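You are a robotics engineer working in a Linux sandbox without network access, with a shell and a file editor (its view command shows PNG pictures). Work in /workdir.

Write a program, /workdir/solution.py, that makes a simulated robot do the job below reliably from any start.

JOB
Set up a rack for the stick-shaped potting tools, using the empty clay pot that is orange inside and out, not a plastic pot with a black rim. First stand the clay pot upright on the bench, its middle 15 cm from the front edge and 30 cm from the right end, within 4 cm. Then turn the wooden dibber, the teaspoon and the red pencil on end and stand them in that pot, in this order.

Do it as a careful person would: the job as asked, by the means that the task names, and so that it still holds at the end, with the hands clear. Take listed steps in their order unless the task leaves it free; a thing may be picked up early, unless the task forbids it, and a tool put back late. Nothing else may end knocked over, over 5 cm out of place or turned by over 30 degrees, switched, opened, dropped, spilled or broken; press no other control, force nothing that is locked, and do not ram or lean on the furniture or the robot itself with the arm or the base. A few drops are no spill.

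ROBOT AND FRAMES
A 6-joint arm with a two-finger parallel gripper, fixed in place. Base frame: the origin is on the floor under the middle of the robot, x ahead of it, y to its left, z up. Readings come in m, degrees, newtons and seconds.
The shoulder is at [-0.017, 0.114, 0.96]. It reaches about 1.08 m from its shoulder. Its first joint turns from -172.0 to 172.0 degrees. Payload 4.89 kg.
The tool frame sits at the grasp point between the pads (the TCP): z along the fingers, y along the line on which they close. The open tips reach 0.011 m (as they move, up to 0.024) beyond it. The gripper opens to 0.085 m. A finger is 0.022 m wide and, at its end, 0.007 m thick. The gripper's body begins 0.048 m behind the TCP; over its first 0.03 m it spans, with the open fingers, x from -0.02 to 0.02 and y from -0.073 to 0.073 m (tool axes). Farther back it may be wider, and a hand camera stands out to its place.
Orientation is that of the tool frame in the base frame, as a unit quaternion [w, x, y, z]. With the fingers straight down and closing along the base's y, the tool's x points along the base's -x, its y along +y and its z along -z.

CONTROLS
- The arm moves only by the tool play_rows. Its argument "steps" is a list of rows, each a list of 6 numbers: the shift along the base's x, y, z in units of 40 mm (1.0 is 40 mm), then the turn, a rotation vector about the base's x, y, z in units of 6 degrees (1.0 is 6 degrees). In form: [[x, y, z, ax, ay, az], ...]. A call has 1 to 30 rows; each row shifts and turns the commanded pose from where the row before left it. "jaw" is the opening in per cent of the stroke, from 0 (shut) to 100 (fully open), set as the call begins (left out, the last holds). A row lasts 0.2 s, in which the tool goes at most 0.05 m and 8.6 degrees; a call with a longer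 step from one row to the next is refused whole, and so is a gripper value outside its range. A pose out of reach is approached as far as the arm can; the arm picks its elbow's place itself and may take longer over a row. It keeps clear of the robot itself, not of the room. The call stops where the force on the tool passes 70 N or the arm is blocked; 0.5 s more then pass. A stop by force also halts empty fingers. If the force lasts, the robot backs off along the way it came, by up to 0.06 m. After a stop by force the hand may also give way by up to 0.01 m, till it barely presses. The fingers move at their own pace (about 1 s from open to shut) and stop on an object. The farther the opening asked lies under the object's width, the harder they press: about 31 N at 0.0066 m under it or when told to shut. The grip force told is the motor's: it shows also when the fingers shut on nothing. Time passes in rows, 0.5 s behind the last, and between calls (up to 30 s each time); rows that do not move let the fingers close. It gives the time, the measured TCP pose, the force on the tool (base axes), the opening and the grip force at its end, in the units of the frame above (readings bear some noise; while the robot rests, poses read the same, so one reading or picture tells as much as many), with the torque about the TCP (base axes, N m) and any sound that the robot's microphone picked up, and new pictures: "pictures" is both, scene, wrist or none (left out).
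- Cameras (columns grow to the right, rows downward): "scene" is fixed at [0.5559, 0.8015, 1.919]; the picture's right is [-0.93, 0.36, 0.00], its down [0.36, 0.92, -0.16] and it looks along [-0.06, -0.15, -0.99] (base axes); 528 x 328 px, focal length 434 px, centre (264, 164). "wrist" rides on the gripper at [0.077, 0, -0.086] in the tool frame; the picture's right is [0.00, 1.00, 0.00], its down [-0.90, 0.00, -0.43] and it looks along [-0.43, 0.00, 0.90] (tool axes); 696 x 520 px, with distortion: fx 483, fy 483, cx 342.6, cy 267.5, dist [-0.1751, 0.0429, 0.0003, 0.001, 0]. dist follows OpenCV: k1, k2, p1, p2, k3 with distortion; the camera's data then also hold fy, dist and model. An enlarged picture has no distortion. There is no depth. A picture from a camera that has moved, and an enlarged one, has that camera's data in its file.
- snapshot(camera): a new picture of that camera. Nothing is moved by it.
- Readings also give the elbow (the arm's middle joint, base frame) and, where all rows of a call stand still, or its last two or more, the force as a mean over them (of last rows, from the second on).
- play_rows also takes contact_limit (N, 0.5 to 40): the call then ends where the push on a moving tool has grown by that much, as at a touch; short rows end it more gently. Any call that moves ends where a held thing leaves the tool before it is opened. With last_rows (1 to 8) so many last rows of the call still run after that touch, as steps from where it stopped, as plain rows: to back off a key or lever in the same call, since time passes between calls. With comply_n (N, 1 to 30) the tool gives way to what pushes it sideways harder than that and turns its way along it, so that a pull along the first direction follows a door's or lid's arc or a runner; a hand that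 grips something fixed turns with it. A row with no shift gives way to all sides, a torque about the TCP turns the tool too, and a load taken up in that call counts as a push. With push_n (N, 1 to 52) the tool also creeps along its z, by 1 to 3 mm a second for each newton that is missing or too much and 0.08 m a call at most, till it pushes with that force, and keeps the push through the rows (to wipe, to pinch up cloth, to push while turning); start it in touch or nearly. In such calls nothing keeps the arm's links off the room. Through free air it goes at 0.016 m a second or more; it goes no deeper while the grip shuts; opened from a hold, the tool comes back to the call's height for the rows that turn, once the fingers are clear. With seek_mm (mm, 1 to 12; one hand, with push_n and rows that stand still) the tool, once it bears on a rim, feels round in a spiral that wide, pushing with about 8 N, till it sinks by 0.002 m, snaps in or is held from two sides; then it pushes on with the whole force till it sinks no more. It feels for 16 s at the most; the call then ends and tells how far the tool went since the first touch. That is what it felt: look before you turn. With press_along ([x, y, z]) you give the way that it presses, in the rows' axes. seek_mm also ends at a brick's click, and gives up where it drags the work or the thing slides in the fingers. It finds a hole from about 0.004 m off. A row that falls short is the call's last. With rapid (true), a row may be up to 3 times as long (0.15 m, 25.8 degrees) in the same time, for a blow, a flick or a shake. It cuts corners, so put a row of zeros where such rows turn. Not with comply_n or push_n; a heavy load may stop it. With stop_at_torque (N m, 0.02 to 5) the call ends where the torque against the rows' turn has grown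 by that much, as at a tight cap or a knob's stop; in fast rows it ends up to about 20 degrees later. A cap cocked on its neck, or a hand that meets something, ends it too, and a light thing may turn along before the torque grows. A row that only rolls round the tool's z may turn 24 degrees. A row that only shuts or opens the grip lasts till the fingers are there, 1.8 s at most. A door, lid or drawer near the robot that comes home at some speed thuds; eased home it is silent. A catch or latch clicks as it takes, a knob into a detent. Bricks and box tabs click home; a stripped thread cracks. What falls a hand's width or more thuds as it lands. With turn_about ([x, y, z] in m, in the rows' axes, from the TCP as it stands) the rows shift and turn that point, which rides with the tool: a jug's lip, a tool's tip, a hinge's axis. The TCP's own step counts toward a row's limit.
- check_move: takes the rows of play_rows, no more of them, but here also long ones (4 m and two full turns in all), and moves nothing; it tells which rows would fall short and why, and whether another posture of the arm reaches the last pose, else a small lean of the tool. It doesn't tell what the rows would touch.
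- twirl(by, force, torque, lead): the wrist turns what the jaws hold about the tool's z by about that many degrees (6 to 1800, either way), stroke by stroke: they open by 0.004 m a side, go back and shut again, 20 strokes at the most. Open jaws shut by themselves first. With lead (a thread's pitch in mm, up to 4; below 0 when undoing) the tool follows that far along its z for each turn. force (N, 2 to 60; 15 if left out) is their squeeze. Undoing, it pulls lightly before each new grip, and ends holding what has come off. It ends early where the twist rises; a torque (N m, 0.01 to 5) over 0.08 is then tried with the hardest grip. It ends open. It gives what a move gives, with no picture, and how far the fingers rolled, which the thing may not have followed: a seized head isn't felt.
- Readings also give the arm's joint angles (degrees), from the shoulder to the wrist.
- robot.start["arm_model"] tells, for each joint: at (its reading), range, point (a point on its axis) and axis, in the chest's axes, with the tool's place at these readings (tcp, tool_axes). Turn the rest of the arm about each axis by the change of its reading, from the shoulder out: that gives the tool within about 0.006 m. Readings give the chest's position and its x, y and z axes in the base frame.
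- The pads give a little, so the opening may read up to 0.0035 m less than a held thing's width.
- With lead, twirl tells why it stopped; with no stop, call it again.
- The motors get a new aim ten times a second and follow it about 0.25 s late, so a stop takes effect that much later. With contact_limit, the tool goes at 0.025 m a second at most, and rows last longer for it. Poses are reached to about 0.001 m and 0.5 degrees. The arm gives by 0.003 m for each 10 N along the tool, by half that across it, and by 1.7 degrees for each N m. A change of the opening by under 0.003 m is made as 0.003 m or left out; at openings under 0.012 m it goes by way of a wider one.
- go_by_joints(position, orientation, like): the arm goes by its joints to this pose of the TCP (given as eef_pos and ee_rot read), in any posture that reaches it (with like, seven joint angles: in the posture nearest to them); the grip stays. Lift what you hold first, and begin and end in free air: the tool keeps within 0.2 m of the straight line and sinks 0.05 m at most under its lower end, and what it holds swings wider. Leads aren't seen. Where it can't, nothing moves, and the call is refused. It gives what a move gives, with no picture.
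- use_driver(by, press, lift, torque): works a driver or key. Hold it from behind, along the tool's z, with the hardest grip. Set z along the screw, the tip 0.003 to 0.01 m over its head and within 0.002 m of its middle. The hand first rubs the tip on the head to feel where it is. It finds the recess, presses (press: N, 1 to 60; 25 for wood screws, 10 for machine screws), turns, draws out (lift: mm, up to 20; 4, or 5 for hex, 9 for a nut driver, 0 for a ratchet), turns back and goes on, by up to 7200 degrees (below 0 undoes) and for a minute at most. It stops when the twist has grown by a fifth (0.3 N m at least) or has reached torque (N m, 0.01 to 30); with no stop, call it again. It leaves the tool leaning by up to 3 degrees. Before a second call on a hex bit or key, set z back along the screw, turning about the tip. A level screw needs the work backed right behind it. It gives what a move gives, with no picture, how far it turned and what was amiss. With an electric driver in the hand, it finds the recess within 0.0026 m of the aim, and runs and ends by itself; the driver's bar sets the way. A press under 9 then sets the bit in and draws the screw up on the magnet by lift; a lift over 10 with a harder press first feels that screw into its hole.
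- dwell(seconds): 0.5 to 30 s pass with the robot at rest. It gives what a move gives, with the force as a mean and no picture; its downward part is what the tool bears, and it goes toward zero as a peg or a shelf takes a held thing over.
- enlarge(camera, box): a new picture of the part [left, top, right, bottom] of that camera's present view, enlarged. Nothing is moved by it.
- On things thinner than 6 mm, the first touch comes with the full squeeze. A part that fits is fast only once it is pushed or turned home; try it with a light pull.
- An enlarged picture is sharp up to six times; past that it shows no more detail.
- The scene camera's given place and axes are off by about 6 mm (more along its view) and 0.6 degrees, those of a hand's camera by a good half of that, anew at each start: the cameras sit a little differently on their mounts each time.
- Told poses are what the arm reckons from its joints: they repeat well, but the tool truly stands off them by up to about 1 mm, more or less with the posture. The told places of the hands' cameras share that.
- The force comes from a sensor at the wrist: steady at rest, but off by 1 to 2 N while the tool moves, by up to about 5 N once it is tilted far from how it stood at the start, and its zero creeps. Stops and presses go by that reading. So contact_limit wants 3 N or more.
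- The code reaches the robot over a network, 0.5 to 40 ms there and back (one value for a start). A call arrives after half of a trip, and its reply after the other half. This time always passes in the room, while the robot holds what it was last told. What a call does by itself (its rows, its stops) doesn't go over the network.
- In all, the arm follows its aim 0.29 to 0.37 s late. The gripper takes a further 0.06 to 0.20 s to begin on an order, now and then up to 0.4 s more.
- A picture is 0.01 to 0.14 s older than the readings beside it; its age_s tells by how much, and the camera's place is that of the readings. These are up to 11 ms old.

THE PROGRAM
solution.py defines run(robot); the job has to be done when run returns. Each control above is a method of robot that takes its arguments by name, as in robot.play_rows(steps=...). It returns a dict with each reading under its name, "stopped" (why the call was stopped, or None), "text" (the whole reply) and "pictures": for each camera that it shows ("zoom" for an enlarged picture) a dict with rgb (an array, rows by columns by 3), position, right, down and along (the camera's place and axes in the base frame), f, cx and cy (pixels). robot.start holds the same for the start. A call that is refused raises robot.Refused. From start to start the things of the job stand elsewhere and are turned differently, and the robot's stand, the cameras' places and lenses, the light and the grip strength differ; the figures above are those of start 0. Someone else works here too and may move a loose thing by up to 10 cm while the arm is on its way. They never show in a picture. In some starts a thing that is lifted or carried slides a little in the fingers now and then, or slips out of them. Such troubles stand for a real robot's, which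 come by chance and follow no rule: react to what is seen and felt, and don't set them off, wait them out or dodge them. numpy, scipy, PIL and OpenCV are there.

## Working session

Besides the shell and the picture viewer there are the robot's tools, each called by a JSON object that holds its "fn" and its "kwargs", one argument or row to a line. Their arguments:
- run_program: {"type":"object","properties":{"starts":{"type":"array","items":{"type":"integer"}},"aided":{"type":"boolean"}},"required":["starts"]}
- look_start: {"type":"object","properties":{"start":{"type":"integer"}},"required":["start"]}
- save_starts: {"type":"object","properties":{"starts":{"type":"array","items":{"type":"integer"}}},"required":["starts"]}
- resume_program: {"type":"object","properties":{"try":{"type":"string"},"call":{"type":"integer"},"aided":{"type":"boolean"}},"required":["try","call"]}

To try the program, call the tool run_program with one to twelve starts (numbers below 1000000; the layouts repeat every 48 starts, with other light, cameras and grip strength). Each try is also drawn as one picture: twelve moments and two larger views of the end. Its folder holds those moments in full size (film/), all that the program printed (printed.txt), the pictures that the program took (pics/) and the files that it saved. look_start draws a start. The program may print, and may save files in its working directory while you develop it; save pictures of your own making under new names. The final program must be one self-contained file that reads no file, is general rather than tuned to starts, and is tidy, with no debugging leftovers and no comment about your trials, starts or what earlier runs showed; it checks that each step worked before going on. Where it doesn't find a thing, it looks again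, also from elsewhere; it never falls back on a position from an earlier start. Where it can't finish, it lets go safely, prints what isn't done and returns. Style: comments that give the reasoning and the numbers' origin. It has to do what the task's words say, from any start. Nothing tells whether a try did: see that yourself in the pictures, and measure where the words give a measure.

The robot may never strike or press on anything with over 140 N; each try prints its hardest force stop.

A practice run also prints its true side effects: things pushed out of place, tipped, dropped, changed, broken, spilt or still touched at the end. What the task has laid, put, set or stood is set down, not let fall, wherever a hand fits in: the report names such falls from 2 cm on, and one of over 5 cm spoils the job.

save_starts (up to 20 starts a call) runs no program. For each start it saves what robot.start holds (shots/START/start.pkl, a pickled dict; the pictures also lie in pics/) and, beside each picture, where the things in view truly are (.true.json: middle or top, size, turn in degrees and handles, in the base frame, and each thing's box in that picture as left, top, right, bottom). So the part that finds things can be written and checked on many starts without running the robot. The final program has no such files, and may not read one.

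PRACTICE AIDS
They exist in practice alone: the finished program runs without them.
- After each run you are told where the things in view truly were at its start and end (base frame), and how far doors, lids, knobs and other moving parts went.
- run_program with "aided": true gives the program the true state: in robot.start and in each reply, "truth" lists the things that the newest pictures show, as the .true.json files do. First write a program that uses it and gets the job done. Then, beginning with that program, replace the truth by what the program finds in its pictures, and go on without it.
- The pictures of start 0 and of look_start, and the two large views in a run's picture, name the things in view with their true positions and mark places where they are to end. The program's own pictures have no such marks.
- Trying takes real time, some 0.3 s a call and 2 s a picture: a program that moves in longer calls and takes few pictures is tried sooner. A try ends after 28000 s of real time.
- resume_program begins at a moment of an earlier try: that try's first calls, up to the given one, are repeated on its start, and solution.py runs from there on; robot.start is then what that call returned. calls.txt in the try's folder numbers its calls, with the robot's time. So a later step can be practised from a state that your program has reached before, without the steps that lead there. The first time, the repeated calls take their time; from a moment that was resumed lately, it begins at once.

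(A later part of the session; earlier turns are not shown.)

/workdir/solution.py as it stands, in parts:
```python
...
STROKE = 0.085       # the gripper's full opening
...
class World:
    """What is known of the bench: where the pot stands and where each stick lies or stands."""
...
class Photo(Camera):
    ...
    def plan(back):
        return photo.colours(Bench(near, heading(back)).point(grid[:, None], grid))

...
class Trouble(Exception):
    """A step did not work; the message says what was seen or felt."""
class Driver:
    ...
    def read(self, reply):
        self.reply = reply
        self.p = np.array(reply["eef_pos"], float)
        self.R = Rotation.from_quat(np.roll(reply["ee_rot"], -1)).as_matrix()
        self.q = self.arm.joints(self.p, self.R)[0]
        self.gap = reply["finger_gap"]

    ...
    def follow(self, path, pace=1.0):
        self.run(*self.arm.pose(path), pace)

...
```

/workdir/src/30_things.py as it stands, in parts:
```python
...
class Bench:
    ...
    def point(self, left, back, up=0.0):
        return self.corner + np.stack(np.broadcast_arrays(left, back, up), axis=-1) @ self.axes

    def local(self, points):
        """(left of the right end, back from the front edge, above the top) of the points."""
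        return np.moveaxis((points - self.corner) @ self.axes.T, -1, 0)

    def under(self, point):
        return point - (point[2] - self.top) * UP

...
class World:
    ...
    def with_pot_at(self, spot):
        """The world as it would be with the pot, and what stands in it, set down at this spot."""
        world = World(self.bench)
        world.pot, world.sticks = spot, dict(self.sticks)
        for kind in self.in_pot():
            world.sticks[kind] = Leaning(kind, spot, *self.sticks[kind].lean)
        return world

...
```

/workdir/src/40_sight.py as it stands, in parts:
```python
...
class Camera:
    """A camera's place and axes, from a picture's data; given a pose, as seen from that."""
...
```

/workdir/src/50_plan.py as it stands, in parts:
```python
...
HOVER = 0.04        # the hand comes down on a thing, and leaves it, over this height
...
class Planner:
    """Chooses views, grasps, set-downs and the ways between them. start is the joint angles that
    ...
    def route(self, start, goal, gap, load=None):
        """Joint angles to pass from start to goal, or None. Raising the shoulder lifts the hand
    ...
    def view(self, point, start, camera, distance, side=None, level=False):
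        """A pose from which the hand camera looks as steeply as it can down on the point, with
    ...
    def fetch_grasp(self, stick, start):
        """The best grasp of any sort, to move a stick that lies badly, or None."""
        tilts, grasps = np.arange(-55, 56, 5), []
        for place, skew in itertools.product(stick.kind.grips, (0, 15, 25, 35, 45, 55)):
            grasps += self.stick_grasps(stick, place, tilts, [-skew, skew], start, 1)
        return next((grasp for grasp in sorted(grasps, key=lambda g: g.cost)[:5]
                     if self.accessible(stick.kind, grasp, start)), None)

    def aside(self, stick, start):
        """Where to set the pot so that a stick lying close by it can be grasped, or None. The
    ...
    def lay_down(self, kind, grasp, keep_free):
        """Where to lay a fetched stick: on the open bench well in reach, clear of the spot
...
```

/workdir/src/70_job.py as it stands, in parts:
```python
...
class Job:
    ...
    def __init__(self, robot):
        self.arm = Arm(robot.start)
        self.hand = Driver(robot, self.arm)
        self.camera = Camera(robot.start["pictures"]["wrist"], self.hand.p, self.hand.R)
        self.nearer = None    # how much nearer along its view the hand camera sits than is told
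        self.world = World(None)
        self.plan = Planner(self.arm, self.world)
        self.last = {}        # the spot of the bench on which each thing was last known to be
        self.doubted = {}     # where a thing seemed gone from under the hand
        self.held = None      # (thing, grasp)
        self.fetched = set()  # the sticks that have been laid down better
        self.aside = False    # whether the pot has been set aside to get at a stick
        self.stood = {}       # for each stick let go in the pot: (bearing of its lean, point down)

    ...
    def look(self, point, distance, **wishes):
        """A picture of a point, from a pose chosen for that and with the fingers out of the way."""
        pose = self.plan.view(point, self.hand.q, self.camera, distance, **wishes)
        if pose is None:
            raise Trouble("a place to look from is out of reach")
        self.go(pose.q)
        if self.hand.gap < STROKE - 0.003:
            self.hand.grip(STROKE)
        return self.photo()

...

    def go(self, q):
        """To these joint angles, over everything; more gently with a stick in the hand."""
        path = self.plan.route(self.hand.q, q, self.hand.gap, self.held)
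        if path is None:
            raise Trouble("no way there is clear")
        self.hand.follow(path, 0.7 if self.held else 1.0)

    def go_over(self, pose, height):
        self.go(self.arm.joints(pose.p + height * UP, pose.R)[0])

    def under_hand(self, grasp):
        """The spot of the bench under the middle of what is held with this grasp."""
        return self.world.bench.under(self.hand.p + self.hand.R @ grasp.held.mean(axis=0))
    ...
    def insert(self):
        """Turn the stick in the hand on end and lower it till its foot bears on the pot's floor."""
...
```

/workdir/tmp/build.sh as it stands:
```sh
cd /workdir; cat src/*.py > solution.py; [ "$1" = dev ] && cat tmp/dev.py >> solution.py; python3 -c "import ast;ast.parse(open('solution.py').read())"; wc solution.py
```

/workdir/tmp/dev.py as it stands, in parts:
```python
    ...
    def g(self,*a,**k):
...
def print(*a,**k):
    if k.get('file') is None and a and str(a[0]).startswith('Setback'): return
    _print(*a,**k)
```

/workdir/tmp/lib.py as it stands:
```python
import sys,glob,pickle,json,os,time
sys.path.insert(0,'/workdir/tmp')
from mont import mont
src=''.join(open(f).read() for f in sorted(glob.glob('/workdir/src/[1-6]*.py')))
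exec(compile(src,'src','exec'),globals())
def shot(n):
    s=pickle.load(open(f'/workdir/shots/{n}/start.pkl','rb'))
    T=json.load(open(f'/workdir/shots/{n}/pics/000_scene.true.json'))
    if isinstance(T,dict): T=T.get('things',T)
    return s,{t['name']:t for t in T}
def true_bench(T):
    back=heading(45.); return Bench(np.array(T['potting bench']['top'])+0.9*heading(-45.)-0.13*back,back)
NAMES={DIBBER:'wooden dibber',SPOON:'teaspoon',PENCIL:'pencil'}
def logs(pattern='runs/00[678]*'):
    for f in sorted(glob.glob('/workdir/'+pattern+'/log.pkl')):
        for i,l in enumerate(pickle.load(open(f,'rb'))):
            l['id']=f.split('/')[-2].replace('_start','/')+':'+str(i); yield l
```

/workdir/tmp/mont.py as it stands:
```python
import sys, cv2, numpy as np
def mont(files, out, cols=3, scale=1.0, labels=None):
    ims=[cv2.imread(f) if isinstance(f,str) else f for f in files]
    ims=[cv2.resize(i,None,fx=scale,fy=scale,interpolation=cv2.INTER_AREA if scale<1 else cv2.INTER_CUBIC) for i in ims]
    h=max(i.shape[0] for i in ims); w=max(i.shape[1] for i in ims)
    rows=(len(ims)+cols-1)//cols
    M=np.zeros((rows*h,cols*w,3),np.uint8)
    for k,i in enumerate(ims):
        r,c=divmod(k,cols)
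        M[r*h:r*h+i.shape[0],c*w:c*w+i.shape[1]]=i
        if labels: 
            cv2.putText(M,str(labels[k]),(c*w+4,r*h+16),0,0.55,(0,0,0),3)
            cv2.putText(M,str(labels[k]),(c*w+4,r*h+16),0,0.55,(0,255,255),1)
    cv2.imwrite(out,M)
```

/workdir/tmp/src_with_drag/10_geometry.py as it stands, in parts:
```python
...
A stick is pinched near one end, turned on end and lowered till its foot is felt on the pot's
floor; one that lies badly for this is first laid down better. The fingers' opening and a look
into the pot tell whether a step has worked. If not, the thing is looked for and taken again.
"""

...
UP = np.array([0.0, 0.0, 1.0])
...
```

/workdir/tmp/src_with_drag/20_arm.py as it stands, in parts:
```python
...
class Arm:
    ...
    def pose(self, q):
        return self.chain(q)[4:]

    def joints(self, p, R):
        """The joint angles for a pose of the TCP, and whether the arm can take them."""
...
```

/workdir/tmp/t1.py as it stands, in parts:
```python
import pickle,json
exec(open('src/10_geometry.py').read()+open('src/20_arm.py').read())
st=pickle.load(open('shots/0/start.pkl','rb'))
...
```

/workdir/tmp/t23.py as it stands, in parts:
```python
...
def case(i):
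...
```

{"fn": "run_program", "kwargs": {
  "starts": [1,2,5,7,9,10,13,14,15,16],
  "aided": true
}}

```text
start 1: the program ran to its end; ended at 382 s after 176 calls; force stops 0; side effects: none; picture: runs/030_start1/film.png
truly, at the start (base frame, m): clay pot middle [0.731, 0.554, 0.85], turned 117.0 degrees; potting bench top [0.325, 0.891, 0.8], turned -45.0 degrees; wooden dibber middle [0.347, 0.976, 0.81], turned -62.0 degrees; teaspoon middle [0.913, 0.272, 0.807], turned -116.0 degrees; pencil middle [0.578, 0.68, 0.804], turned 110.0 degrees
truly, at the end (base frame, m): clay pot middle [0.765, 0.485, 0.85], turned 112.0 degrees; potting bench top [0.325, 0.891, 0.8], turned -45.0 degrees; wooden dibber middle [0.756, 0.516, 0.875], turned -66.0 degrees; teaspoon middle [0.803, 0.492, 0.874], turned -162.0 degrees; pencil middle [0.783, 0.468, 0.875], turned 136.0 degrees; spray head middle [0.864, 0.745, 0.896], turned -45.0 degrees; pot saucer middle [0.944, 0.576, 0.812], turned -45.0 degrees; heated propagator plug middle [1.075, 0.445, 0.848], turned -45.0 degrees; plant mister middle [0.868, 0.741, 0.868], turned -45.0 degrees; heated propagator cord middle [1.082, 0.51, 0.812]
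truly, parts that move: cloth drawer slides from 0 (shut) to 300 (open) mm: 0 at the start, 0 to 0 on the way, 0 at the end; propagator switch turns from -12 (shut) to 12 (open) degrees: -12 at the start, -12 to -12 on the way, -12 at the end; label drawer slides from 0 (shut) to 300 (open) mm: 0 at the start, 0 to 0 on the way, 0 at the end; thermostat dial turns from -90 (shut) to 90 (open) degrees: -90 at the start, -90 to -90 on the way, -90 at the end; mister trigger turns from 0 (shut) to 20 (open) degrees: -0 at the start, -0 to -0 on the way, -0 at the end
staged wooden dibber bearing 326 yaw 233 d 0.05
DONE
0 troubles:

start 2: the program ran to its end; ended at 378 s after 178 calls; force stops 0; side effects: none; picture: runs/030_start2/film.png
truly, at the start (base frame, m): clay pot middle [0.658, 0.686, 0.85], turned 5.0 degrees; potting bench top [0.29, 0.997, 0.8], turned -45.0 degrees; wooden dibber middle [0.212, 1.065, 0.81], turned 75.0 degrees; teaspoon middle [0.811, 0.383, 0.807], turned -6.0 degrees; pencil middle [0.365, 0.863, 0.804], turned 111.0 degrees
truly, at the end (base frame, m): clay pot middle [0.722, 0.586, 0.85], turned 0.0 degrees; potting bench top [0.29, 0.997, 0.8], turned -45.0 degrees; wooden dibber middle [0.729, 0.577, 0.866], turned 137.0 degrees; teaspoon middle [0.758, 0.601, 0.874], turned -160.0 degrees; pencil middle [0.725, 0.613, 0.876], turned -75.0 degrees; spray head middle [0.829, 0.851, 0.896], turned -45.0 degrees; pot saucer middle [0.909, 0.682, 0.812], turned -45.0 degrees; plant mister middle [0.833, 0.847, 0.868], turned -45.0 degrees; heated propagator plug middle [1.039, 0.552, 0.848], turned -45.0 degrees; cloth drawer middle [0.708, 0.665, 0.689], slid to 0.0 (shut 0.0, open 0.3); heated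 propagator cord middle [1.047, 0.616, 0.812]
truly, parts that move: cloth drawer slides from 0 (shut) to 300 (open) mm: 0 at the start, 0 to 0 on the way, 0 at the end; thermostat dial turns from -90 (shut) to 90 (open) degrees: -90 at the start, -90 to -90 on the way, -90 at the end; label drawer slides from 0 (shut) to 300 (open) mm: 0 at the start, 0 to 0 on the way, 0 at the end; propagator switch turns from -12 (shut) to 12 (open) degrees: -12 at the start, -12 to -12 on the way, -12 at the end
staged teaspoon bearing 253 yaw 309 d 0.042
staged teaspoon bearing 311 yaw 221 d 0.044
DONE
5 troubles: 47s fetch teaspoon/lay: stopped in row 9: SLIP | 207s fetch teaspoon/lay: no way there is clear | 209s recover/lay: no way there is clear | 210s recover/lay: no way there is clear | 212s recover/lay: no way there is clear

start 5: the program ran to its end; ended at 313 s after 147 calls; force stops 0; side effects: none; picture: runs/030_start5/film.png
truly, at the start (base frame, m): clay pot middle [0.528, 0.656, 0.85], turned -113.0 degrees; potting bench top [0.219, 0.926, 0.8], turned -45.0 degrees; wooden dibber middle [0.144, 0.926, 0.81], turned -83.0 degrees; teaspoon middle [0.746, 0.289, 0.807], turned -79.0 degrees; pencil middle [0.318, 0.877, 0.804], turned 163.0 degrees
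truly, at the end (base frame, m): clay pot middle [0.666, 0.513, 0.85], turned -116.0 degrees; potting bench top [0.219, 0.926, 0.8], turned -45.0 degrees; wooden dibber middle [0.694, 0.5, 0.876], turned -30.0 degrees; teaspoon middle [0.682, 0.548, 0.874], turned -107.0 degrees; pencil middle [0.651, 0.536, 0.876], turned -76.0 degrees; spray head middle [0.758, 0.781, 0.896], turned -45.0 degrees; pot saucer middle [0.838, 0.612, 0.812], turned -45.0 degrees; heated propagator plug middle [0.969, 0.481, 0.848], turned -45.0 degrees; plant mister middle [0.762, 0.776, 0.868], turned -45.0 degrees; heated propagator cord middle [0.976, 0.546, 0.812]; cloth drawer middle [0.637, 0.595, 0.689], slid to 0.0 (shut 0.0, open 0.3); thermostat dial middle [0.995, 0.663, 0.842], turned to -90.0 degrees (shut -90.0, open 90.0)
truly, parts that move: cloth drawer slides from 0 (shut) to 300 (open) mm: 0 at the start, 0 to 0 on the way, 0 at the end; label drawer slides from 0 (shut) to 300 (open) mm: 0 at the start, 0 to 0 on the way, 0 at the end; thermostat dial turns from -90 (shut) to 90 (open) degrees: -90 at the start, -90 to -90 on the way, -90 at the end; left vent slider slides from 0 (shut) to 10 (open) mm: 0 at the start, 0 to 0 on the way, 0 at the end; propagator lid turns from 0 (shut) to 98 (open) degrees: -0 at the start, -0 to -0 on the way, -0 at the end; right vent slider slides from 0 (shut) to 10 (open) mm: 0 at the start, 0 to 0 on the way, 0 at the end
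staged red pencil bearing 70 yaw -31 d 0.042
DONE
4 troubles: 37s pick red pencil/expect red pencil: the red pencil is not where it was | 123s stand_stick wooden dibber/insert: stopped in row 9: SLIP | 183s pick teaspoon/expect teaspoon: the teaspoon is not where it was | 255s fetch red pencil/lay: stopped in row 21: SLIP

start 7: the program ran to its end; ended at 392 s after 181 calls; force stops 0; side effects: none; picture: runs/030_start7/film.png
truly, at the start (base frame, m): clay pot middle [0.556, 0.678, 0.85], turned -83.0 degrees; potting bench top [0.29, 0.856, 0.8], turned -45.0 degrees; wooden dibber middle [0.299, 0.909, 0.81], turned -50.0 degrees; teaspoon middle [0.776, 0.269, 0.807], turned 8.0 degrees; pencil middle [0.437, 0.725, 0.804], turned 41.0 degrees
truly, at the end (base frame, m): clay pot middle [0.736, 0.452, 0.85], turned -76.0 degrees; potting bench top [0.29, 0.856, 0.8], turned -45.0 degrees; wooden dibber middle [0.757, 0.426, 0.875], turned -50.0 degrees; teaspoon middle [0.721, 0.447, 0.864], turned 29.0 degrees; pencil middle [0.747, 0.494, 0.89], turned -107.0 degrees; spray head middle [0.829, 0.71, 0.896], turned -45.0 degrees; mister nozzle middle [0.796, 0.742, 0.974], turned to 90.0 degrees (shut 0.0, open 90.0); mister trigger middle [0.802, 0.737, 0.933], turned to -0.0 degrees (shut 0.0, open 20.0)
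truly, parts that move: mister nozzle turns from 0 (shut) to 90 (open) degrees: 90 at the start, 90 to 90 on the way, 90 at the end; mister trigger turns from 0 (shut) to 20 (open) degrees: -0 at the start, -0 to -0 on the way, -0 at the end; cloth drawer slides from 0 (shut) to 300 (open) mm: 0 at the start, 0 to 0 on the way, 0 at the end; label drawer slides from 0 (shut) to 300 (open) mm: 0 at the start, 0 to 0 on the way, 0 at the end; propagator switch turns from -12 (shut) to 12 (open) degrees: -12 at the start, -12 to -12 on the way, -12 at the end; thermostat dial turns from -90 (shut) to 90 (open) degrees: -90 at the start, -90 to -90 on the way, -90 at the end; propagator needle turns from -57 (shut) to 57 (open) degrees: -18.3 at the start, -18.3 to -18.3 on the way, -18.3 at the end
staged teaspoon bearing 270 yaw 187 d 0.049
The teaspoon is not made out in the pot, but has not fallen beside it.
DONE
1 troubles: 189s fetch teaspoon/lay: stopped in row 4: SLIP

start 9: the program ran to its end; ended at 346 s after 170 calls; force stops 0; side effects: none; picture: runs/030_start9/film.png
truly, at the start (base frame, m): clay pot middle [0.514, 0.66, 0.85], turned 145.0 degrees; potting bench top [0.255, 0.891, 0.8], turned -45.0 degrees; wooden dibber middle [0.247, 0.885, 0.81], turned -28.0 degrees; teaspoon middle [0.855, 0.33, 0.807], turned 125.0 degrees; pencil middle [0.411, 0.619, 0.804], turned 121.0 degrees
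truly, at the end (base frame, m): clay pot middle [0.693, 0.484, 0.85], turned 153.0 degrees; potting bench top [0.255, 0.891, 0.8], turned -45.0 degrees; wooden dibber middle [0.713, 0.458, 0.875], turned -46.0 degrees; teaspoon middle [0.722, 0.511, 0.874], turned -138.0 degrees; pencil middle [0.694, 0.527, 0.89], turned -94.0 degrees; spray head middle [0.793, 0.745, 0.896], turned -45.0 degrees; mister nozzle middle [0.761, 0.778, 0.974], turned to 90.0 degrees (shut 0.0, open 90.0); mister trigger middle [0.766, 0.772, 0.933], turned to -0.0 degrees (shut 0.0, open 20.0); pot saucer middle [0.873, 0.576, 0.812], turned -45.0 degrees; plant mister middle [0.798, 0.741, 0.868], turned -45.0 degrees; cloth drawer middle [0.673, 0.559, 0.689], slid to 0.0 (shut 0.0, open 0.3); plant label middle [0.597, 0.81, 0.804], turned -35.0 degrees; heated propagator plug middle [1.004, 0.445, 0.848], turned -45.0 degrees; heated propagator cord middle [1.011, 0.51, 0.812]
truly, parts that move: mister nozzle turns from 0 (shut) to 90 (open) degrees: 90 at the start, 90 to 90 on the way, 90 at the end; mister trigger turns from 0 (shut) to 20 (open) degrees: -0 at the start, -0 to -0 on the way, -0 at the end; cloth drawer slides from 0 (shut) to 300 (open) mm: 0 at the start, 0 to 0 on the way, 0 at the end; thermostat dial turns from -90 (shut) to 90 (open) degrees: -90 at the start, -90 to -90 on the way, -90 at the end; label drawer slides from 0 (shut) to 300 (open) mm: 0 at the start, 0 to 0 on the way, 0 at the end; propagator switch turns from -12 (shut) to 12 (open) degrees: -12 at the start, -12 to -12 on the way, -12 at the end; propagator lid turns from 0 (shut) to 98 (open) degrees: -0 at the start, -0 to -0 on the way, -0 at the end
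staged teaspoon bearing 7 yaw 101 d 0.043
DONE
2 troubles: 176s fetch teaspoon/lay: stopped in row 20: SLIP | 246s stand_stick teaspoon/pick teaspoon: stopped in row 6: SLIP

start 10: the program ran to its end; ended at 250 s after 111 calls; force stops 0; side effects: none; picture: runs/030_start10/film.png
truly, at the start (base frame, m): clay pot middle [0.651, 0.658, 0.85], turned -139.0 degrees; potting bench top [0.255, 0.962, 0.8], turned -45.0 degrees; wooden dibber middle [0.258, 0.985, 0.81], turned -40.0 degrees; teaspoon middle [0.835, 0.39, 0.807], turned 108.0 degrees; pencil middle [0.381, 0.824, 0.804], turned 48.0 degrees
truly, at the end (base frame, m): clay pot middle [0.692, 0.548, 0.85], turned -134.0 degrees; potting bench top [0.255, 0.962, 0.8], turned -45.0 degrees; wooden dibber middle [0.722, 0.532, 0.875], turned -27.0 degrees; teaspoon middle [0.714, 0.58, 0.874], turned -128.0 degrees; pencil middle [0.682, 0.589, 0.889], turned -80.0 degrees; spray head middle [0.793, 0.816, 0.896], turned -45.0 degrees; pot saucer middle [0.873, 0.647, 0.812], turned -45.0 degrees; mister nozzle middle [0.761, 0.849, 0.974], turned to 90.0 degrees (shut 0.0, open 90.0); heated propagator plug middle [1.004, 0.516, 0.848], turned -45.0 degrees; plant mister middle [0.798, 0.812, 0.868], turned -45.0 degrees; cloth drawer middle [0.673, 0.63, 0.689], slid to 0.0 (shut 0.0, open 0.3); heated propagator cord middle [1.011, 0.581, 0.812]
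truly, parts that move: mister nozzle turns from 0 (shut) to 90 (open) degrees: 90 at the start, 90 to 90 on the way, 90 at the end; propagator switch turns from -12 (shut) to 12 (open) degrees: -12 at the start, -12 to -12 on the way, -12 at the end; mister trigger turns from 0 (shut) to 20 (open) degrees: -0 at the start, -0 to -0 on the way, -0 at the end; cloth drawer slides from 0 (shut) to 300 (open) mm: 0 at the start, 0 to 0 on the way, 0 at the end
staged wooden dibber bearing 318 yaw 249 d 0.051
DONE
1 troubles: 71s carry_pot/expect clay pot: the clay pot is not where it was

start 13: the program ran to its end; ended at 277 s after 123 calls; force stops 0; side effects: none; picture: runs/030_start13/film.png
truly, at the start (base frame, m): clay pot middle [0.543, 0.707, 0.85], turned 47.0 degrees; potting bench top [0.29, 0.926, 0.8], turned -45.0 degrees; wooden dibber middle [0.391, 0.988, 0.81], turned -51.0 degrees; teaspoon middle [0.903, 0.425, 0.807], turned 126.0 degrees; pencil middle [0.269, 0.851, 0.804], turned -138.0 degrees
truly, at the end (base frame, m): clay pot middle [0.733, 0.514, 0.85], turned 45.0 degrees; potting bench top [0.29, 0.926, 0.8], turned -45.0 degrees; wooden dibber middle [0.728, 0.544, 0.874], turned -84.0 degrees; teaspoon middle [0.77, 0.504, 0.874], turned 177.0 degrees; pencil middle [0.754, 0.476, 0.89], turned -56.0 degrees; spray head middle [0.829, 0.781, 0.896], turned -45.0 degrees; pot saucer middle [0.909, 0.612, 0.812], turned -45.0 degrees; heated propagator plug middle [1.039, 0.481, 0.848], turned -45.0 degrees; plant mister middle [0.833, 0.776, 0.868], turned -45.0 degrees; heated propagator cord middle [1.047, 0.546, 0.812]
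truly, parts that move: thermostat dial turns from -90 (shut) to 90 (open) degrees: -90 at the start, -90 to -90 on the way, -90 at the end; propagator switch turns from -12 (shut) to 12 (open) degrees: -12 at the start, -12 to -12 on the way, -12 at the end; cloth drawer slides from 0 (shut) to 300 (open) mm: 0 at the start, 0 to 0 on the way, 0 at the end; label drawer slides from 0 (shut) to 300 (open) mm: 0 at the start, 0 to 0 on the way, 0 at the end
staged teaspoon bearing 161 yaw 51 d 0.048
DONE
1 troubles: 65s carry_pot/expect clay pot: the clay pot is not where it was

start 14: the program ran to its end; ended at 338 s after 160 calls; force stops 0; side effects: none; picture: runs/030_start14/film.png
truly, at the start (base frame, m): clay pot middle [0.567, 0.71, 0.85], turned -45.0 degrees; potting bench top [0.29, 0.926, 0.8], turned -45.0 degrees; wooden dibber middle [0.358, 0.905, 0.81], turned -78.0 degrees; teaspoon middle [0.824, 0.278, 0.807], turned -178.0 degrees; pencil middle [0.472, 0.791, 0.804], turned 26.0 degrees
truly, at the end (base frame, m): clay pot middle [0.728, 0.511, 0.85], turned -45.0 degrees; potting bench top [0.29, 0.926, 0.8], turned -45.0 degrees; wooden dibber middle [0.755, 0.492, 0.875], turned -37.0 degrees; teaspoon middle [0.761, 0.531, 0.874], turned -146.0 degrees; pencil middle [0.73, 0.554, 0.889], turned -92.0 degrees; spray head middle [0.829, 0.781, 0.896], turned -45.0 degrees; mister nozzle middle [0.796, 0.813, 0.974], turned to 90.0 degrees (shut 0.0, open 90.0); mister trigger middle [0.802, 0.808, 0.933], turned to -0.0 degrees (shut 0.0, open 20.0); pot saucer middle [0.909, 0.612, 0.812], turned -45.0 degrees; plant mister middle [0.833, 0.776, 0.868], turned -45.0 degrees; cloth drawer middle [0.708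, 0.595, 0.689], slid to 0.0 (shut 0.0, open 0.3); heated propagator plug middle [1.039, 0.481, 0.848], turned -45.0 degrees; duster middle [0.661, 0.644, 0.666], its own corners [[0.517, 0.637, 0.666], [0.662, 0.503, 0.667], [0.797, 0.649, 0.667], [0.652, 0.782, 0.667]], 100% lying open; plant label middle [0.632, 0.845, 0.804], turned -35.0 degrees
truly, parts that move: mister nozzle turns from 0 (shut) to 90 (open) degrees: 90 at the start, 90 to 90 on the way, 90 at the end; mister trigger turns from 0 (shut) to 20 (open) degrees: -0 at the start, -0 to -0 on the way, -0 at the end; cloth drawer slides from 0 (shut) to 300 (open) mm: 0 at the start, 0 to 0 on the way, 0 at the end; label drawer slides from 0 (shut) to 300 (open) mm: 0 at the start, 0 to 0 on the way, 0 at the end; thermostat dial turns from -90 (shut) to 90 (open) degrees: -90 at the start, -90 to -90 on the way, -90 at the end
staged red pencil bearing 294 yaw 234 d 0.041
staged red pencil bearing 282 yaw 175 d 0.045
DONE
1 troubles: 46s fetch red pencil/lay: stopped in row 5: SLIP

start 15: the program ran to its end; ended at 238 s after 109 calls; force stops 0; side effects: none; picture: runs/030_start15/film.png
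truly, at the start (base frame, m): clay pot middle [0.622, 0.56, 0.85], turned 92.0 degrees; potting bench top [0.255, 0.891, 0.8], turned -45.0 degrees; wooden dibber middle [0.213, 0.845, 0.81], turned 145.0 degrees; teaspoon middle [0.769, 0.305, 0.807], turned -21.0 degrees; pencil middle [0.527, 0.655, 0.804], turned 63.0 degrees
truly, at the end (base frame, m): clay pot middle [0.69, 0.483, 0.85], turned 94.0 degrees; potting bench top [0.255, 0.891, 0.8], turned -45.0 degrees; wooden dibber middle [0.713, 0.464, 0.875], turned 141.0 degrees; teaspoon middle [0.703, 0.52, 0.873], turned -124.0 degrees; pencil middle [0.675, 0.505, 0.875], turned -68.0 degrees; spray head middle [0.793, 0.745, 0.896], turned -45.0 degrees; mister nozzle middle [0.761, 0.778, 0.974], turned to 90.0 degrees (shut 0.0, open 90.0); mister trigger middle [0.766, 0.772, 0.933], turned to -0.0 degrees (shut 0.0, open 20.0); pot saucer middle [0.873, 0.576, 0.812], turned -45.0 degrees; plant mister middle [0.798, 0.741, 0.868], turned -45.0 degrees; plant label middle [0.597, 0.81, 0.804], turned -35.0 degrees; heated propagator plug middle [1.004, 0.445, 0.848], turned -45.0 degrees; propagator switch middle [0.872, 0.788, 0.834], turned to -12.0 degrees (shut -12.0, open 12.0)
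truly, parts that move: mister nozzle turns from 0 (shut) to 90 (open) degrees: 90 at the start, 90 to 90 on the way, 90 at the end; mister trigger turns from 0 (shut) to 20 (open) degrees: -0 at the start, -0 to -0 on the way, -0 at the end; propagator switch turns from -12 (shut) to 12 (open) degrees: -12 at the start, -12 to -12 on the way, -12 at the end; thermostat dial turns from -90 (shut) to 90 (open) degrees: -90 at the start, -90 to -90 on the way, -90 at the end; cloth drawer slides from 0 (shut) to 300 (open) mm: 0 at the start, 0 to 0 on the way, 0 at the end
staged teaspoon bearing 279 yaw 154 d 0.043
DONE
1 troubles: 65s carry_pot/expect clay pot: the clay pot is not where it was

start 16: the program ran to its end; ended at 241 s after 109 calls; force stops 0; side effects: none; picture: runs/030_start16/film.png
truly, at the start (base frame, m): clay pot middle [0.752, 0.709, 0.85], turned 7.0 degrees; potting bench top [0.325, 0.962, 0.8], turned -45.0 degrees; wooden dibber middle [0.368, 0.935, 0.81], turned -154.0 degrees; teaspoon middle [0.902, 0.397, 0.807], turned 84.0 degrees; pencil middle [0.597, 0.706, 0.804], turned 42.0 degrees
truly, at the end (base frame, m): clay pot middle [0.764, 0.551, 0.85], turned 4.0 degrees; potting bench top [0.325, 0.962, 0.8], turned -45.0 degrees; wooden dibber middle [0.755, 0.582, 0.875], turned 115.0 degrees; teaspoon middle [0.802, 0.561, 0.874], turned -157.0 degrees; pencil middle [0.801, 0.529, 0.89], turned 151.0 degrees; spray head middle [0.864, 0.816, 0.896], turned -45.0 degrees; mister nozzle middle [0.832, 0.849, 0.974], turned to 90.0 degrees (shut 0.0, open 90.0); pot saucer middle [0.944, 0.647, 0.812], turned -45.0 degrees; plant mister middle [0.868, 0.812, 0.868], turned -45.0 degrees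; plant label middle [0.668, 0.881, 0.804], turned -35.0 degrees
truly, parts that move: mister nozzle turns from 0 (shut) to 90 (open) degrees: 90 at the start, 90 to 90 on the way, 90 at the end; propagator switch turns from -12 (shut) to 12 (open) degrees: -12 at the start, -12 to -12 on the way, -12 at the end; mister trigger turns from 0 (shut) to 20 (open) degrees: -0 at the start, -0 to -0 on the way, -0 at the end; cloth drawer slides from 0 (shut) to 300 (open) mm: 0 at the start, 0 to 0 on the way, 0 at the end; label drawer slides from 0 (shut) to 300 (open) mm: 0 at the start, 0 to 0 on the way, 0 at the end; propagator needle turns from -57 (shut) to 57 (open) degrees: -18.3 at the start, -18.3 to -18.3 on the way, -18.3 at the end; propagator lid turns from 0 (shut) to 98 (open) degrees: -0 at the start, -0 to -0 on the way, -0 at the end; thermostat dial turns from -90 (shut) to 90 (open) degrees: -90 at the start, -90 to -90 on the way, -90 at the end
staged red pencil bearing 227 yaw 343 d 0.041
DONE
1 troubles: 40s pick red pencil/expect red pencil: the red pencil is not where it was
```

```bash
cd /workdir && awk '$1+0>=185 && $1+0<240' runs/030_start2/log.txt | cut -c1-190 | head -50; cat > tmp/t37.py <<'E'
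import sys; sys.path.insert(0,'tmp')
from lib import *
import t23
i=187
P,k,st=t23.case(i); q=np.array([35,40,70,110,90,0.])
s,T=shot(i%32); cam=Camera(s['pictures']['wrist'],np.array(s['eef_pos']),Rotation.from_quat(np.roll(s['ee_rot'],-1)).as_matrix())
q=P.view(P.world.bench.under(st.middle),q,cam,.3).q
spot=P.aside(st,q); P=Planner(P.arm,P.world.with_pot_at(spot)); g=P.fetch_grasp(st,q)
qu=P.arm.joints(g.p_up,g.R)[0]; pose=P.lay_down(k,g,P.world.bench.point(.3,.15)); qg=P.arm.joints(pose.p+HOVER*UP,pose.R)[0]
print(q.round(),qu.round(),qg.round(),P.world.bench.local(pose.p),P.world.bench.local(g.p),P.world.bench.local(spot))
for a,b in((qu,q),(q,qg),(qu,qg)):
    r=P.route(a,b,.01,(k,g)); print(None if r is None else len(r))
E
python3 tmp/t37.py
```

```text
  188           ->fits clay pot 0.89e(-4,-3) 0.89e(-3,-3)
  188       ->check_pot {'wooden dibber': '312.0000'} nearer -0.008387938588610762 wooden dibber [0.704, 0.599, 0.876] tilt 81 z [0.805, 0.948]
  188  find teaspoon
  190     ->fits teaspoon 0.82e(-5,-4,-0)
  190  fetch teaspoon
  190    pick teaspoon <cost=4.625 place=0.042 tilt=0.0 skew=-25.0 q=[30, 74, 17, 91, 90, 13]>
  199      expect teaspoon
  202       ->feel True [-0.0, 0.0, 0.006] gap 0.0425
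  205         ->grip 0.0027
  207    lay
  207     TROUBLE in lay: no way there is clear gap 0.0027 p [0.7742 0.5656 0.8623]
  207  recover
  209     ->grip 0.0027
  209    lay
  209     TROUBLE in lay: no way there is clear gap 0.0027 p [0.7742 0.5657 0.8623]
  209  recover
  210     ->grip 0.0027
  210    lay
  210     TROUBLE in lay: no way there is clear gap 0.0027 p [0.7742 0.5657 0.8623]
  210  recover
  212     ->grip 0.0027
  212    lay
  212     TROUBLE in lay: no way there is clear gap 0.0027 p [0.7742 0.5657 0.8623]
  216   ->feel True [0.0, -0.0, 0.024] gap 0.0027
  220  find teaspoon
  224     ->fits teaspoon 0.74e(3,-4,-1) 0.74e(3,-4,-1) 0.74e(4,-4,-1)
  224  fetch teaspoon
  224    pick teaspoon <cost=5.368 place=0.06 tilt=-35.0 skew=25.0 q=[23, 55, 70, 153, 68, 145]>
  229      expect teaspoon
  233       ->feel True [0.0, -0.0, 0.007] gap 0.04
  236         ->grip 0.0027
  237    lay
[24. 46. 43. 81. 91. -6.] [15. 59. 42. 75. 66. 40.] [ 13.  39.  96. 170.  81. 166.] [0.1495406  0.09632312 0.02596899] [0.24297066 0.12153956 0.02596899] [0.3197547  0.16532162 0.        ]
40
129
None
```

```bash
cd /workdir && python3 - <<'E'
def sub(p,*pairs):
    s=open(p).read()
    for a,b in pairs:
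        assert s.count(a)==1,(p,a,s.count(a)); s=s.replace(a,b)
    open(p,'w').write(s)
s=open('src/70_job.py').read()
old=s[s.index('    def go(self, q):'):s.index('    def go_over(')]
new='''    def go(self, q):
        """To these joint angles, over everything; more gently with a stick in the hand. Where no
        direct way is clear, by way of the posture of the last look, which is in free air."""
        for stops in ([self.hand.q, q], [self.hand.q, self.lookout, q]):
            legs = [self.plan.route(a, b, self.hand.gap, self.held)
                    for a, b in zip(stops, stops[1:])]
            if all(leg is not None for leg in legs):
                self.hand.follow(np.concatenate(legs), 0.7 if self.held else 1.0)
                return
        raise Trouble("no way there is clear")

'''
sub('src/70_job.py',(old,new),
('''        self.world = World(None)
''','''        self.lookout = self.hand.q
        self.world = World(None)
'''),
('''        self.go(pose.q)
        if self.hand.gap < STROKE''','''        self.go(pose.q)
        self.lookout = pose.q
        if self.hand.gap < STROKE'''))
sub('src/10_geometry.py',
('''floor; one that lies badly for this is first laid down better. The fingers' opening and a look
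into the pot tell whether a step has worked. If not, the thing is looked for and taken again.
''','''floor. One that lies badly for this is first laid down better, and if it lies too close by the pot,
that is set aside meanwhile. The fingers' opening and a look into the pot tell whether a step has
worked. If not, the thing is looked for and taken again.
'''))
E
sh tmp/build.sh; awk 'length>100' solution.py; python3 -m pyflakes solution.py 2>/dev/null; sed -n '/^class Job/,/def go_over/p' solution.py
```

```text
 1521  9899 77901 solution.py
class Job:
    """The steps of the job, and what has been seen and done so far."""

    def __init__(self, robot):
        self.arm = Arm(robot.start)
        self.hand = Driver(robot, self.arm)
        self.camera = Camera(robot.start["pictures"]["wrist"], self.hand.p, self.hand.R)
        self.nearer = None    # how much nearer along its view the hand camera sits than is told
        self.lookout = self.hand.q
        self.world = World(None)
        self.plan = Planner(self.arm, self.world)
        self.last = {}        # the spot of the bench on which each thing was last known to be
        self.doubted = {}     # where a thing seemed gone from under the hand
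        self.held = None      # (thing, grasp)
        self.fetched = set()  # the sticks that have been laid down better
        self.aside = False    # whether the pot has been set aside to get at a stick
        self.stood = {}       # for each stick let go in the pot: (bearing of its lean, point down)

    # Looking ---------------------------------------------------------------------------------

    def photo(self):
        return self.hand.photo(self.nearer or 0.0)

    def look(self, point, distance, **wishes):
        """A picture of a point, from a pose chosen for that and with the fingers out of the way."""
        pose = self.plan.view(point, self.hand.q, self.camera, distance, **wishes)
        if pose is None:
            raise Trouble("a place to look from is out of reach")
        self.go(pose.q)
        self.lookout = pose.q
        if self.hand.gap < STROKE - 0.003:
            self.hand.grip(STROKE)
        return self.photo()

    def find_bench(self, picture):
        """The fixed camera shows the corner roughly; it may take the shelf under the bench for
        the top. The hand camera, from above the top, sees nothing but floor beyond the edges."""
        photo = Photo(picture)
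        near = photo.aimed_at(BENCH_HEIGHT)
        self.world.bench, _ = find_corner(photo, near, atan2(near[1], near[0]), 0.9, 30, 0.004)
        for side in (None, None, None, 0, 120, 240):
            guess = self.world.bench
            photo = self.look(guess.point(STOPS[0], 0.13), FAR, side=side, level=True)
            self.world.bench, agreement = find_corner(
                photo, guess.point(0.1, 0.05), atan2(*guess.back[1::-1]), 0.4, 4, 0.0015)
            if agreement > 0.3 and norm(self.world.bench.corner - guess.corner) < 0.03:
                return photo
        raise Trouble("the bench's front right corner was not found")

    def fits(self, photo, thing, span):
        """(score, spot, yaw) of the likely places for a thing in a picture, best first."""
        bench, pot = self.world.bench, self.world.pot

        def possible(spot, yaw):
            if thing is POT:
                return bench.clutter_distance(spot) > 0    # not the saucer, not the plant pots
            line = lying_line(thing, spot, yaw)
            return ((pot is None or norm((line - pot)[:, :2]).min() > POT_WALL[0, 0])
                    and (thing is not DIBBER or photo.wooden(line, bench)))

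        if thing is not POT and pot is not None:
            photo.hide_pot(pot)    # its rings and what stands in it are easily taken for sticks
        left, back, _ = bench.local(photo.aimed_at(bench.top))
        fits = photo.search(PATTERNS[thing], bench, (max(left - span, 0.0), left + span),
                            (max(back - span, 0.0), 0.40))
        return [(score, spot, yaw) for score, spot, yaw in fits
                if score > LIKELY and possible(spot, yaw)]

    def note(self, thing, spot, yaw):
        """Remember that a thing is on the bench at this spot."""
        self.last[thing] = spot
        self.stood.pop(thing, None)
        if thing is POT:
            self.world.pot = spot
        else:
            self.world.sticks[thing] = Stick.lying(thing, spot, yaw)

    def note_in_pot(self, kind, bearing, point_down):
        self.stood[kind] = bearing, point_down
        self.world.sticks[kind] = Leaning(kind, self.world.pot, bearing, point_down)

    def survey(self, picture):
        """Look along the open front of the bench, so that the arm knows what to keep clear of."""
        photos = [self.find_bench(picture)]
        for left in STOPS[1:]:
            photos.append(self.look(self.world.bench.point(left, 0.13), FAR, level=True))
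        for thing in (POT, *STICKS):
            fits = [fit for photo in photos for fit in self.fits(photo, thing, 0.30)]
            if fits:
                self.note(thing, *max(fits, key=lambda fit: fit[0])[1:])

    def guesses(self, thing):
        """Spots at which a thing may be, each with the side to look from: where it last was, then
        whatever looks like it from above, then round the pot's foot, and at last, since glare may
        hide it, from two sides. A stick that was let go in the pot can only have fallen near it."""
        bench, stops = self.world.bench, [*STOPS, STOPS[-1] + 0.2]
        if thing in self.stood:
            stops = [bench.local(self.world.pot)[0]]
        elif thing in self.last:
            yield self.last[thing], None
            here = np.clip(bench.local(self.last[thing])[0], stops[0], stops[-1])
            stops = [here, *sorted(stops, key=lambda left: abs(left - here))]
        front = atan2(*-bench.back[1::-1])
        for side in (None, front + 45, front - 45):
            for left in stops:
                photo = self.look(bench.point(left, 0.15), FAR, side=side, level=True)
                for _, spot, _ in self.fits(photo, thing, 0.30)[:1]:
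                    yield spot, side
            if side is None and thing is not POT and self.world.pot is not None:
                for bearing in front + np.arange(0, 360, 90):
                    yield self.world.pot + POT_OUTER * heading(bearing), None

    def look_closely(self, thing, spot, side):
        """The pot is seen by its rim. That hides what lies under it, except from the outside."""
        if thing is POT:
            return self.look(spot + 0.08 * UP, NEAR, side=side)
        if self.world.pot is not None and norm(spot - self.world.pot) < POT_OUTER + 0.03:
            side = atan2(*(spot - self.world.pot)[1::-1])
        return self.look(spot, NEAR, side=side)

    def find(self, thing):
        """Measure from close by where a thing is; gives the picture, or None if it is nowhere."""
        for spot, side in self.guesses(thing):
            # Off the picture's middle it is seen less well, and it may still be on the move.
            for _ in range(3):
                photo = self.look_closely(thing, spot, side)
                fits = self.fits(photo, thing, 0.17)
                if not fits:
                    break
                aimed, (score, spot, yaw) = spot, fits[0]
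                if norm(spot - aimed) > 0.04:
                    continue
                if thing is POT and self.nearer is None:
                    score, spot, nearer = photo.fit_distance(PATTERNS[POT], spot)
                    self.nearer = nearer if score > CERTAIN[POT] else None
                if score > CERTAIN[thing]:
                    self.note(thing, spot, yaw)
                    return photo
                break
        self.last.pop(thing, None)
        return None

    def expect(self, thing):
        """Make sure that nobody has moved a thing while the arm was on its way, as far as it is
        in view. A look from above that has found it unmoved overrules the same doubt again."""
        spot = self.last[thing]
        if thing in self.doubted and norm(self.doubted.pop(thing) - spot) < 0.006:
            return
        if self.held:
            # With a stick on end the hand camera looks past the pot. The fixed camera tells its
            # place to about 0.02 m, unless the arm hides it.
            photo = Photo(self.hand.picture("scene"))
            around = [(at - 0.12, at + 0.12) for at in self.world.bench.local(spot)[:2]]
            moved = any(score > 0.52 and norm(seen - spot) > 0.04 for score, seen, _
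                        in photo.search(PATTERNS[thing], self.world.bench, *around)[:1])
        else:
            photo, yaw = self.photo(), 0.0
            if thing is not POT:
                photo.hide_pot(self.world.pot)
                yaw = self.world.sticks[thing].yaw
            moved = not photo.agrees(PATTERNS[thing], spot, yaw)
        if moved:
            self.doubted[thing] = spot
            raise Trouble(f"the {thing} is not where it was")

    def check_pot(self):
        """Look into the pot; gives the sticks that are seen leaning in it."""
        photo = self.find(POT)
        if photo is None:
            raise Trouble("the clay pot was not found")
        seen = rim_crossings(photo, self.world.pot, self.stood)
        for kind, (bearing, point_down) in self.stood.items():
            self.note_in_pot(kind, seen.get(kind, bearing), point_down)
        return seen

    # Handling --------------------------------------------------------------------------------

    def go(self, q):
        """To these joint angles, over everything; more gently with a stick in the hand. Where no
        direct way is clear, by way of the posture of the last look, which is in free air."""
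        for stops in ([self.hand.q, q], [self.hand.q, self.lookout, q]):
            legs = [self.plan.route(a, b, self.hand.gap, self.held)
                    for a, b in zip(stops, stops[1:])]
            if all(leg is not None for leg in legs):
                self.hand.follow(np.concatenate(legs), 0.7 if self.held else 1.0)
                return
        raise Trouble("no way there is clear")

    def go_over(self, pose, height):
```

```bash
cd /workdir && python3 - <<'E'
p='src/70_job.py'; s=open(p).read()
s=s.replace('''        self.lookout = self.hand.q
        self.world = World(None)
        self.plan = Planner(self.arm, self.world)
''','''        self.world = World(None)
        self.plan = Planner(self.arm, self.world)
        self.lookout = self.hand.q    # the joint angles of the last look
''')
s=s.replace('''        """The pot is seen by its rim. That hides what lies under it, except from the outside."""
''','''        """The pot is measured by its rim, which hides a stick under it except from outside."""
''')
open(p,'w').write(s)
E
sh tmp/build.sh; awk 'length>100' solution.py; md5sum solution.py; cp solution.py tmp/final_candidate2.py
```

```text
 1521  9906 77938 solution.py
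39e12cc26407c5ec187a71fc81667033  solution.py
```

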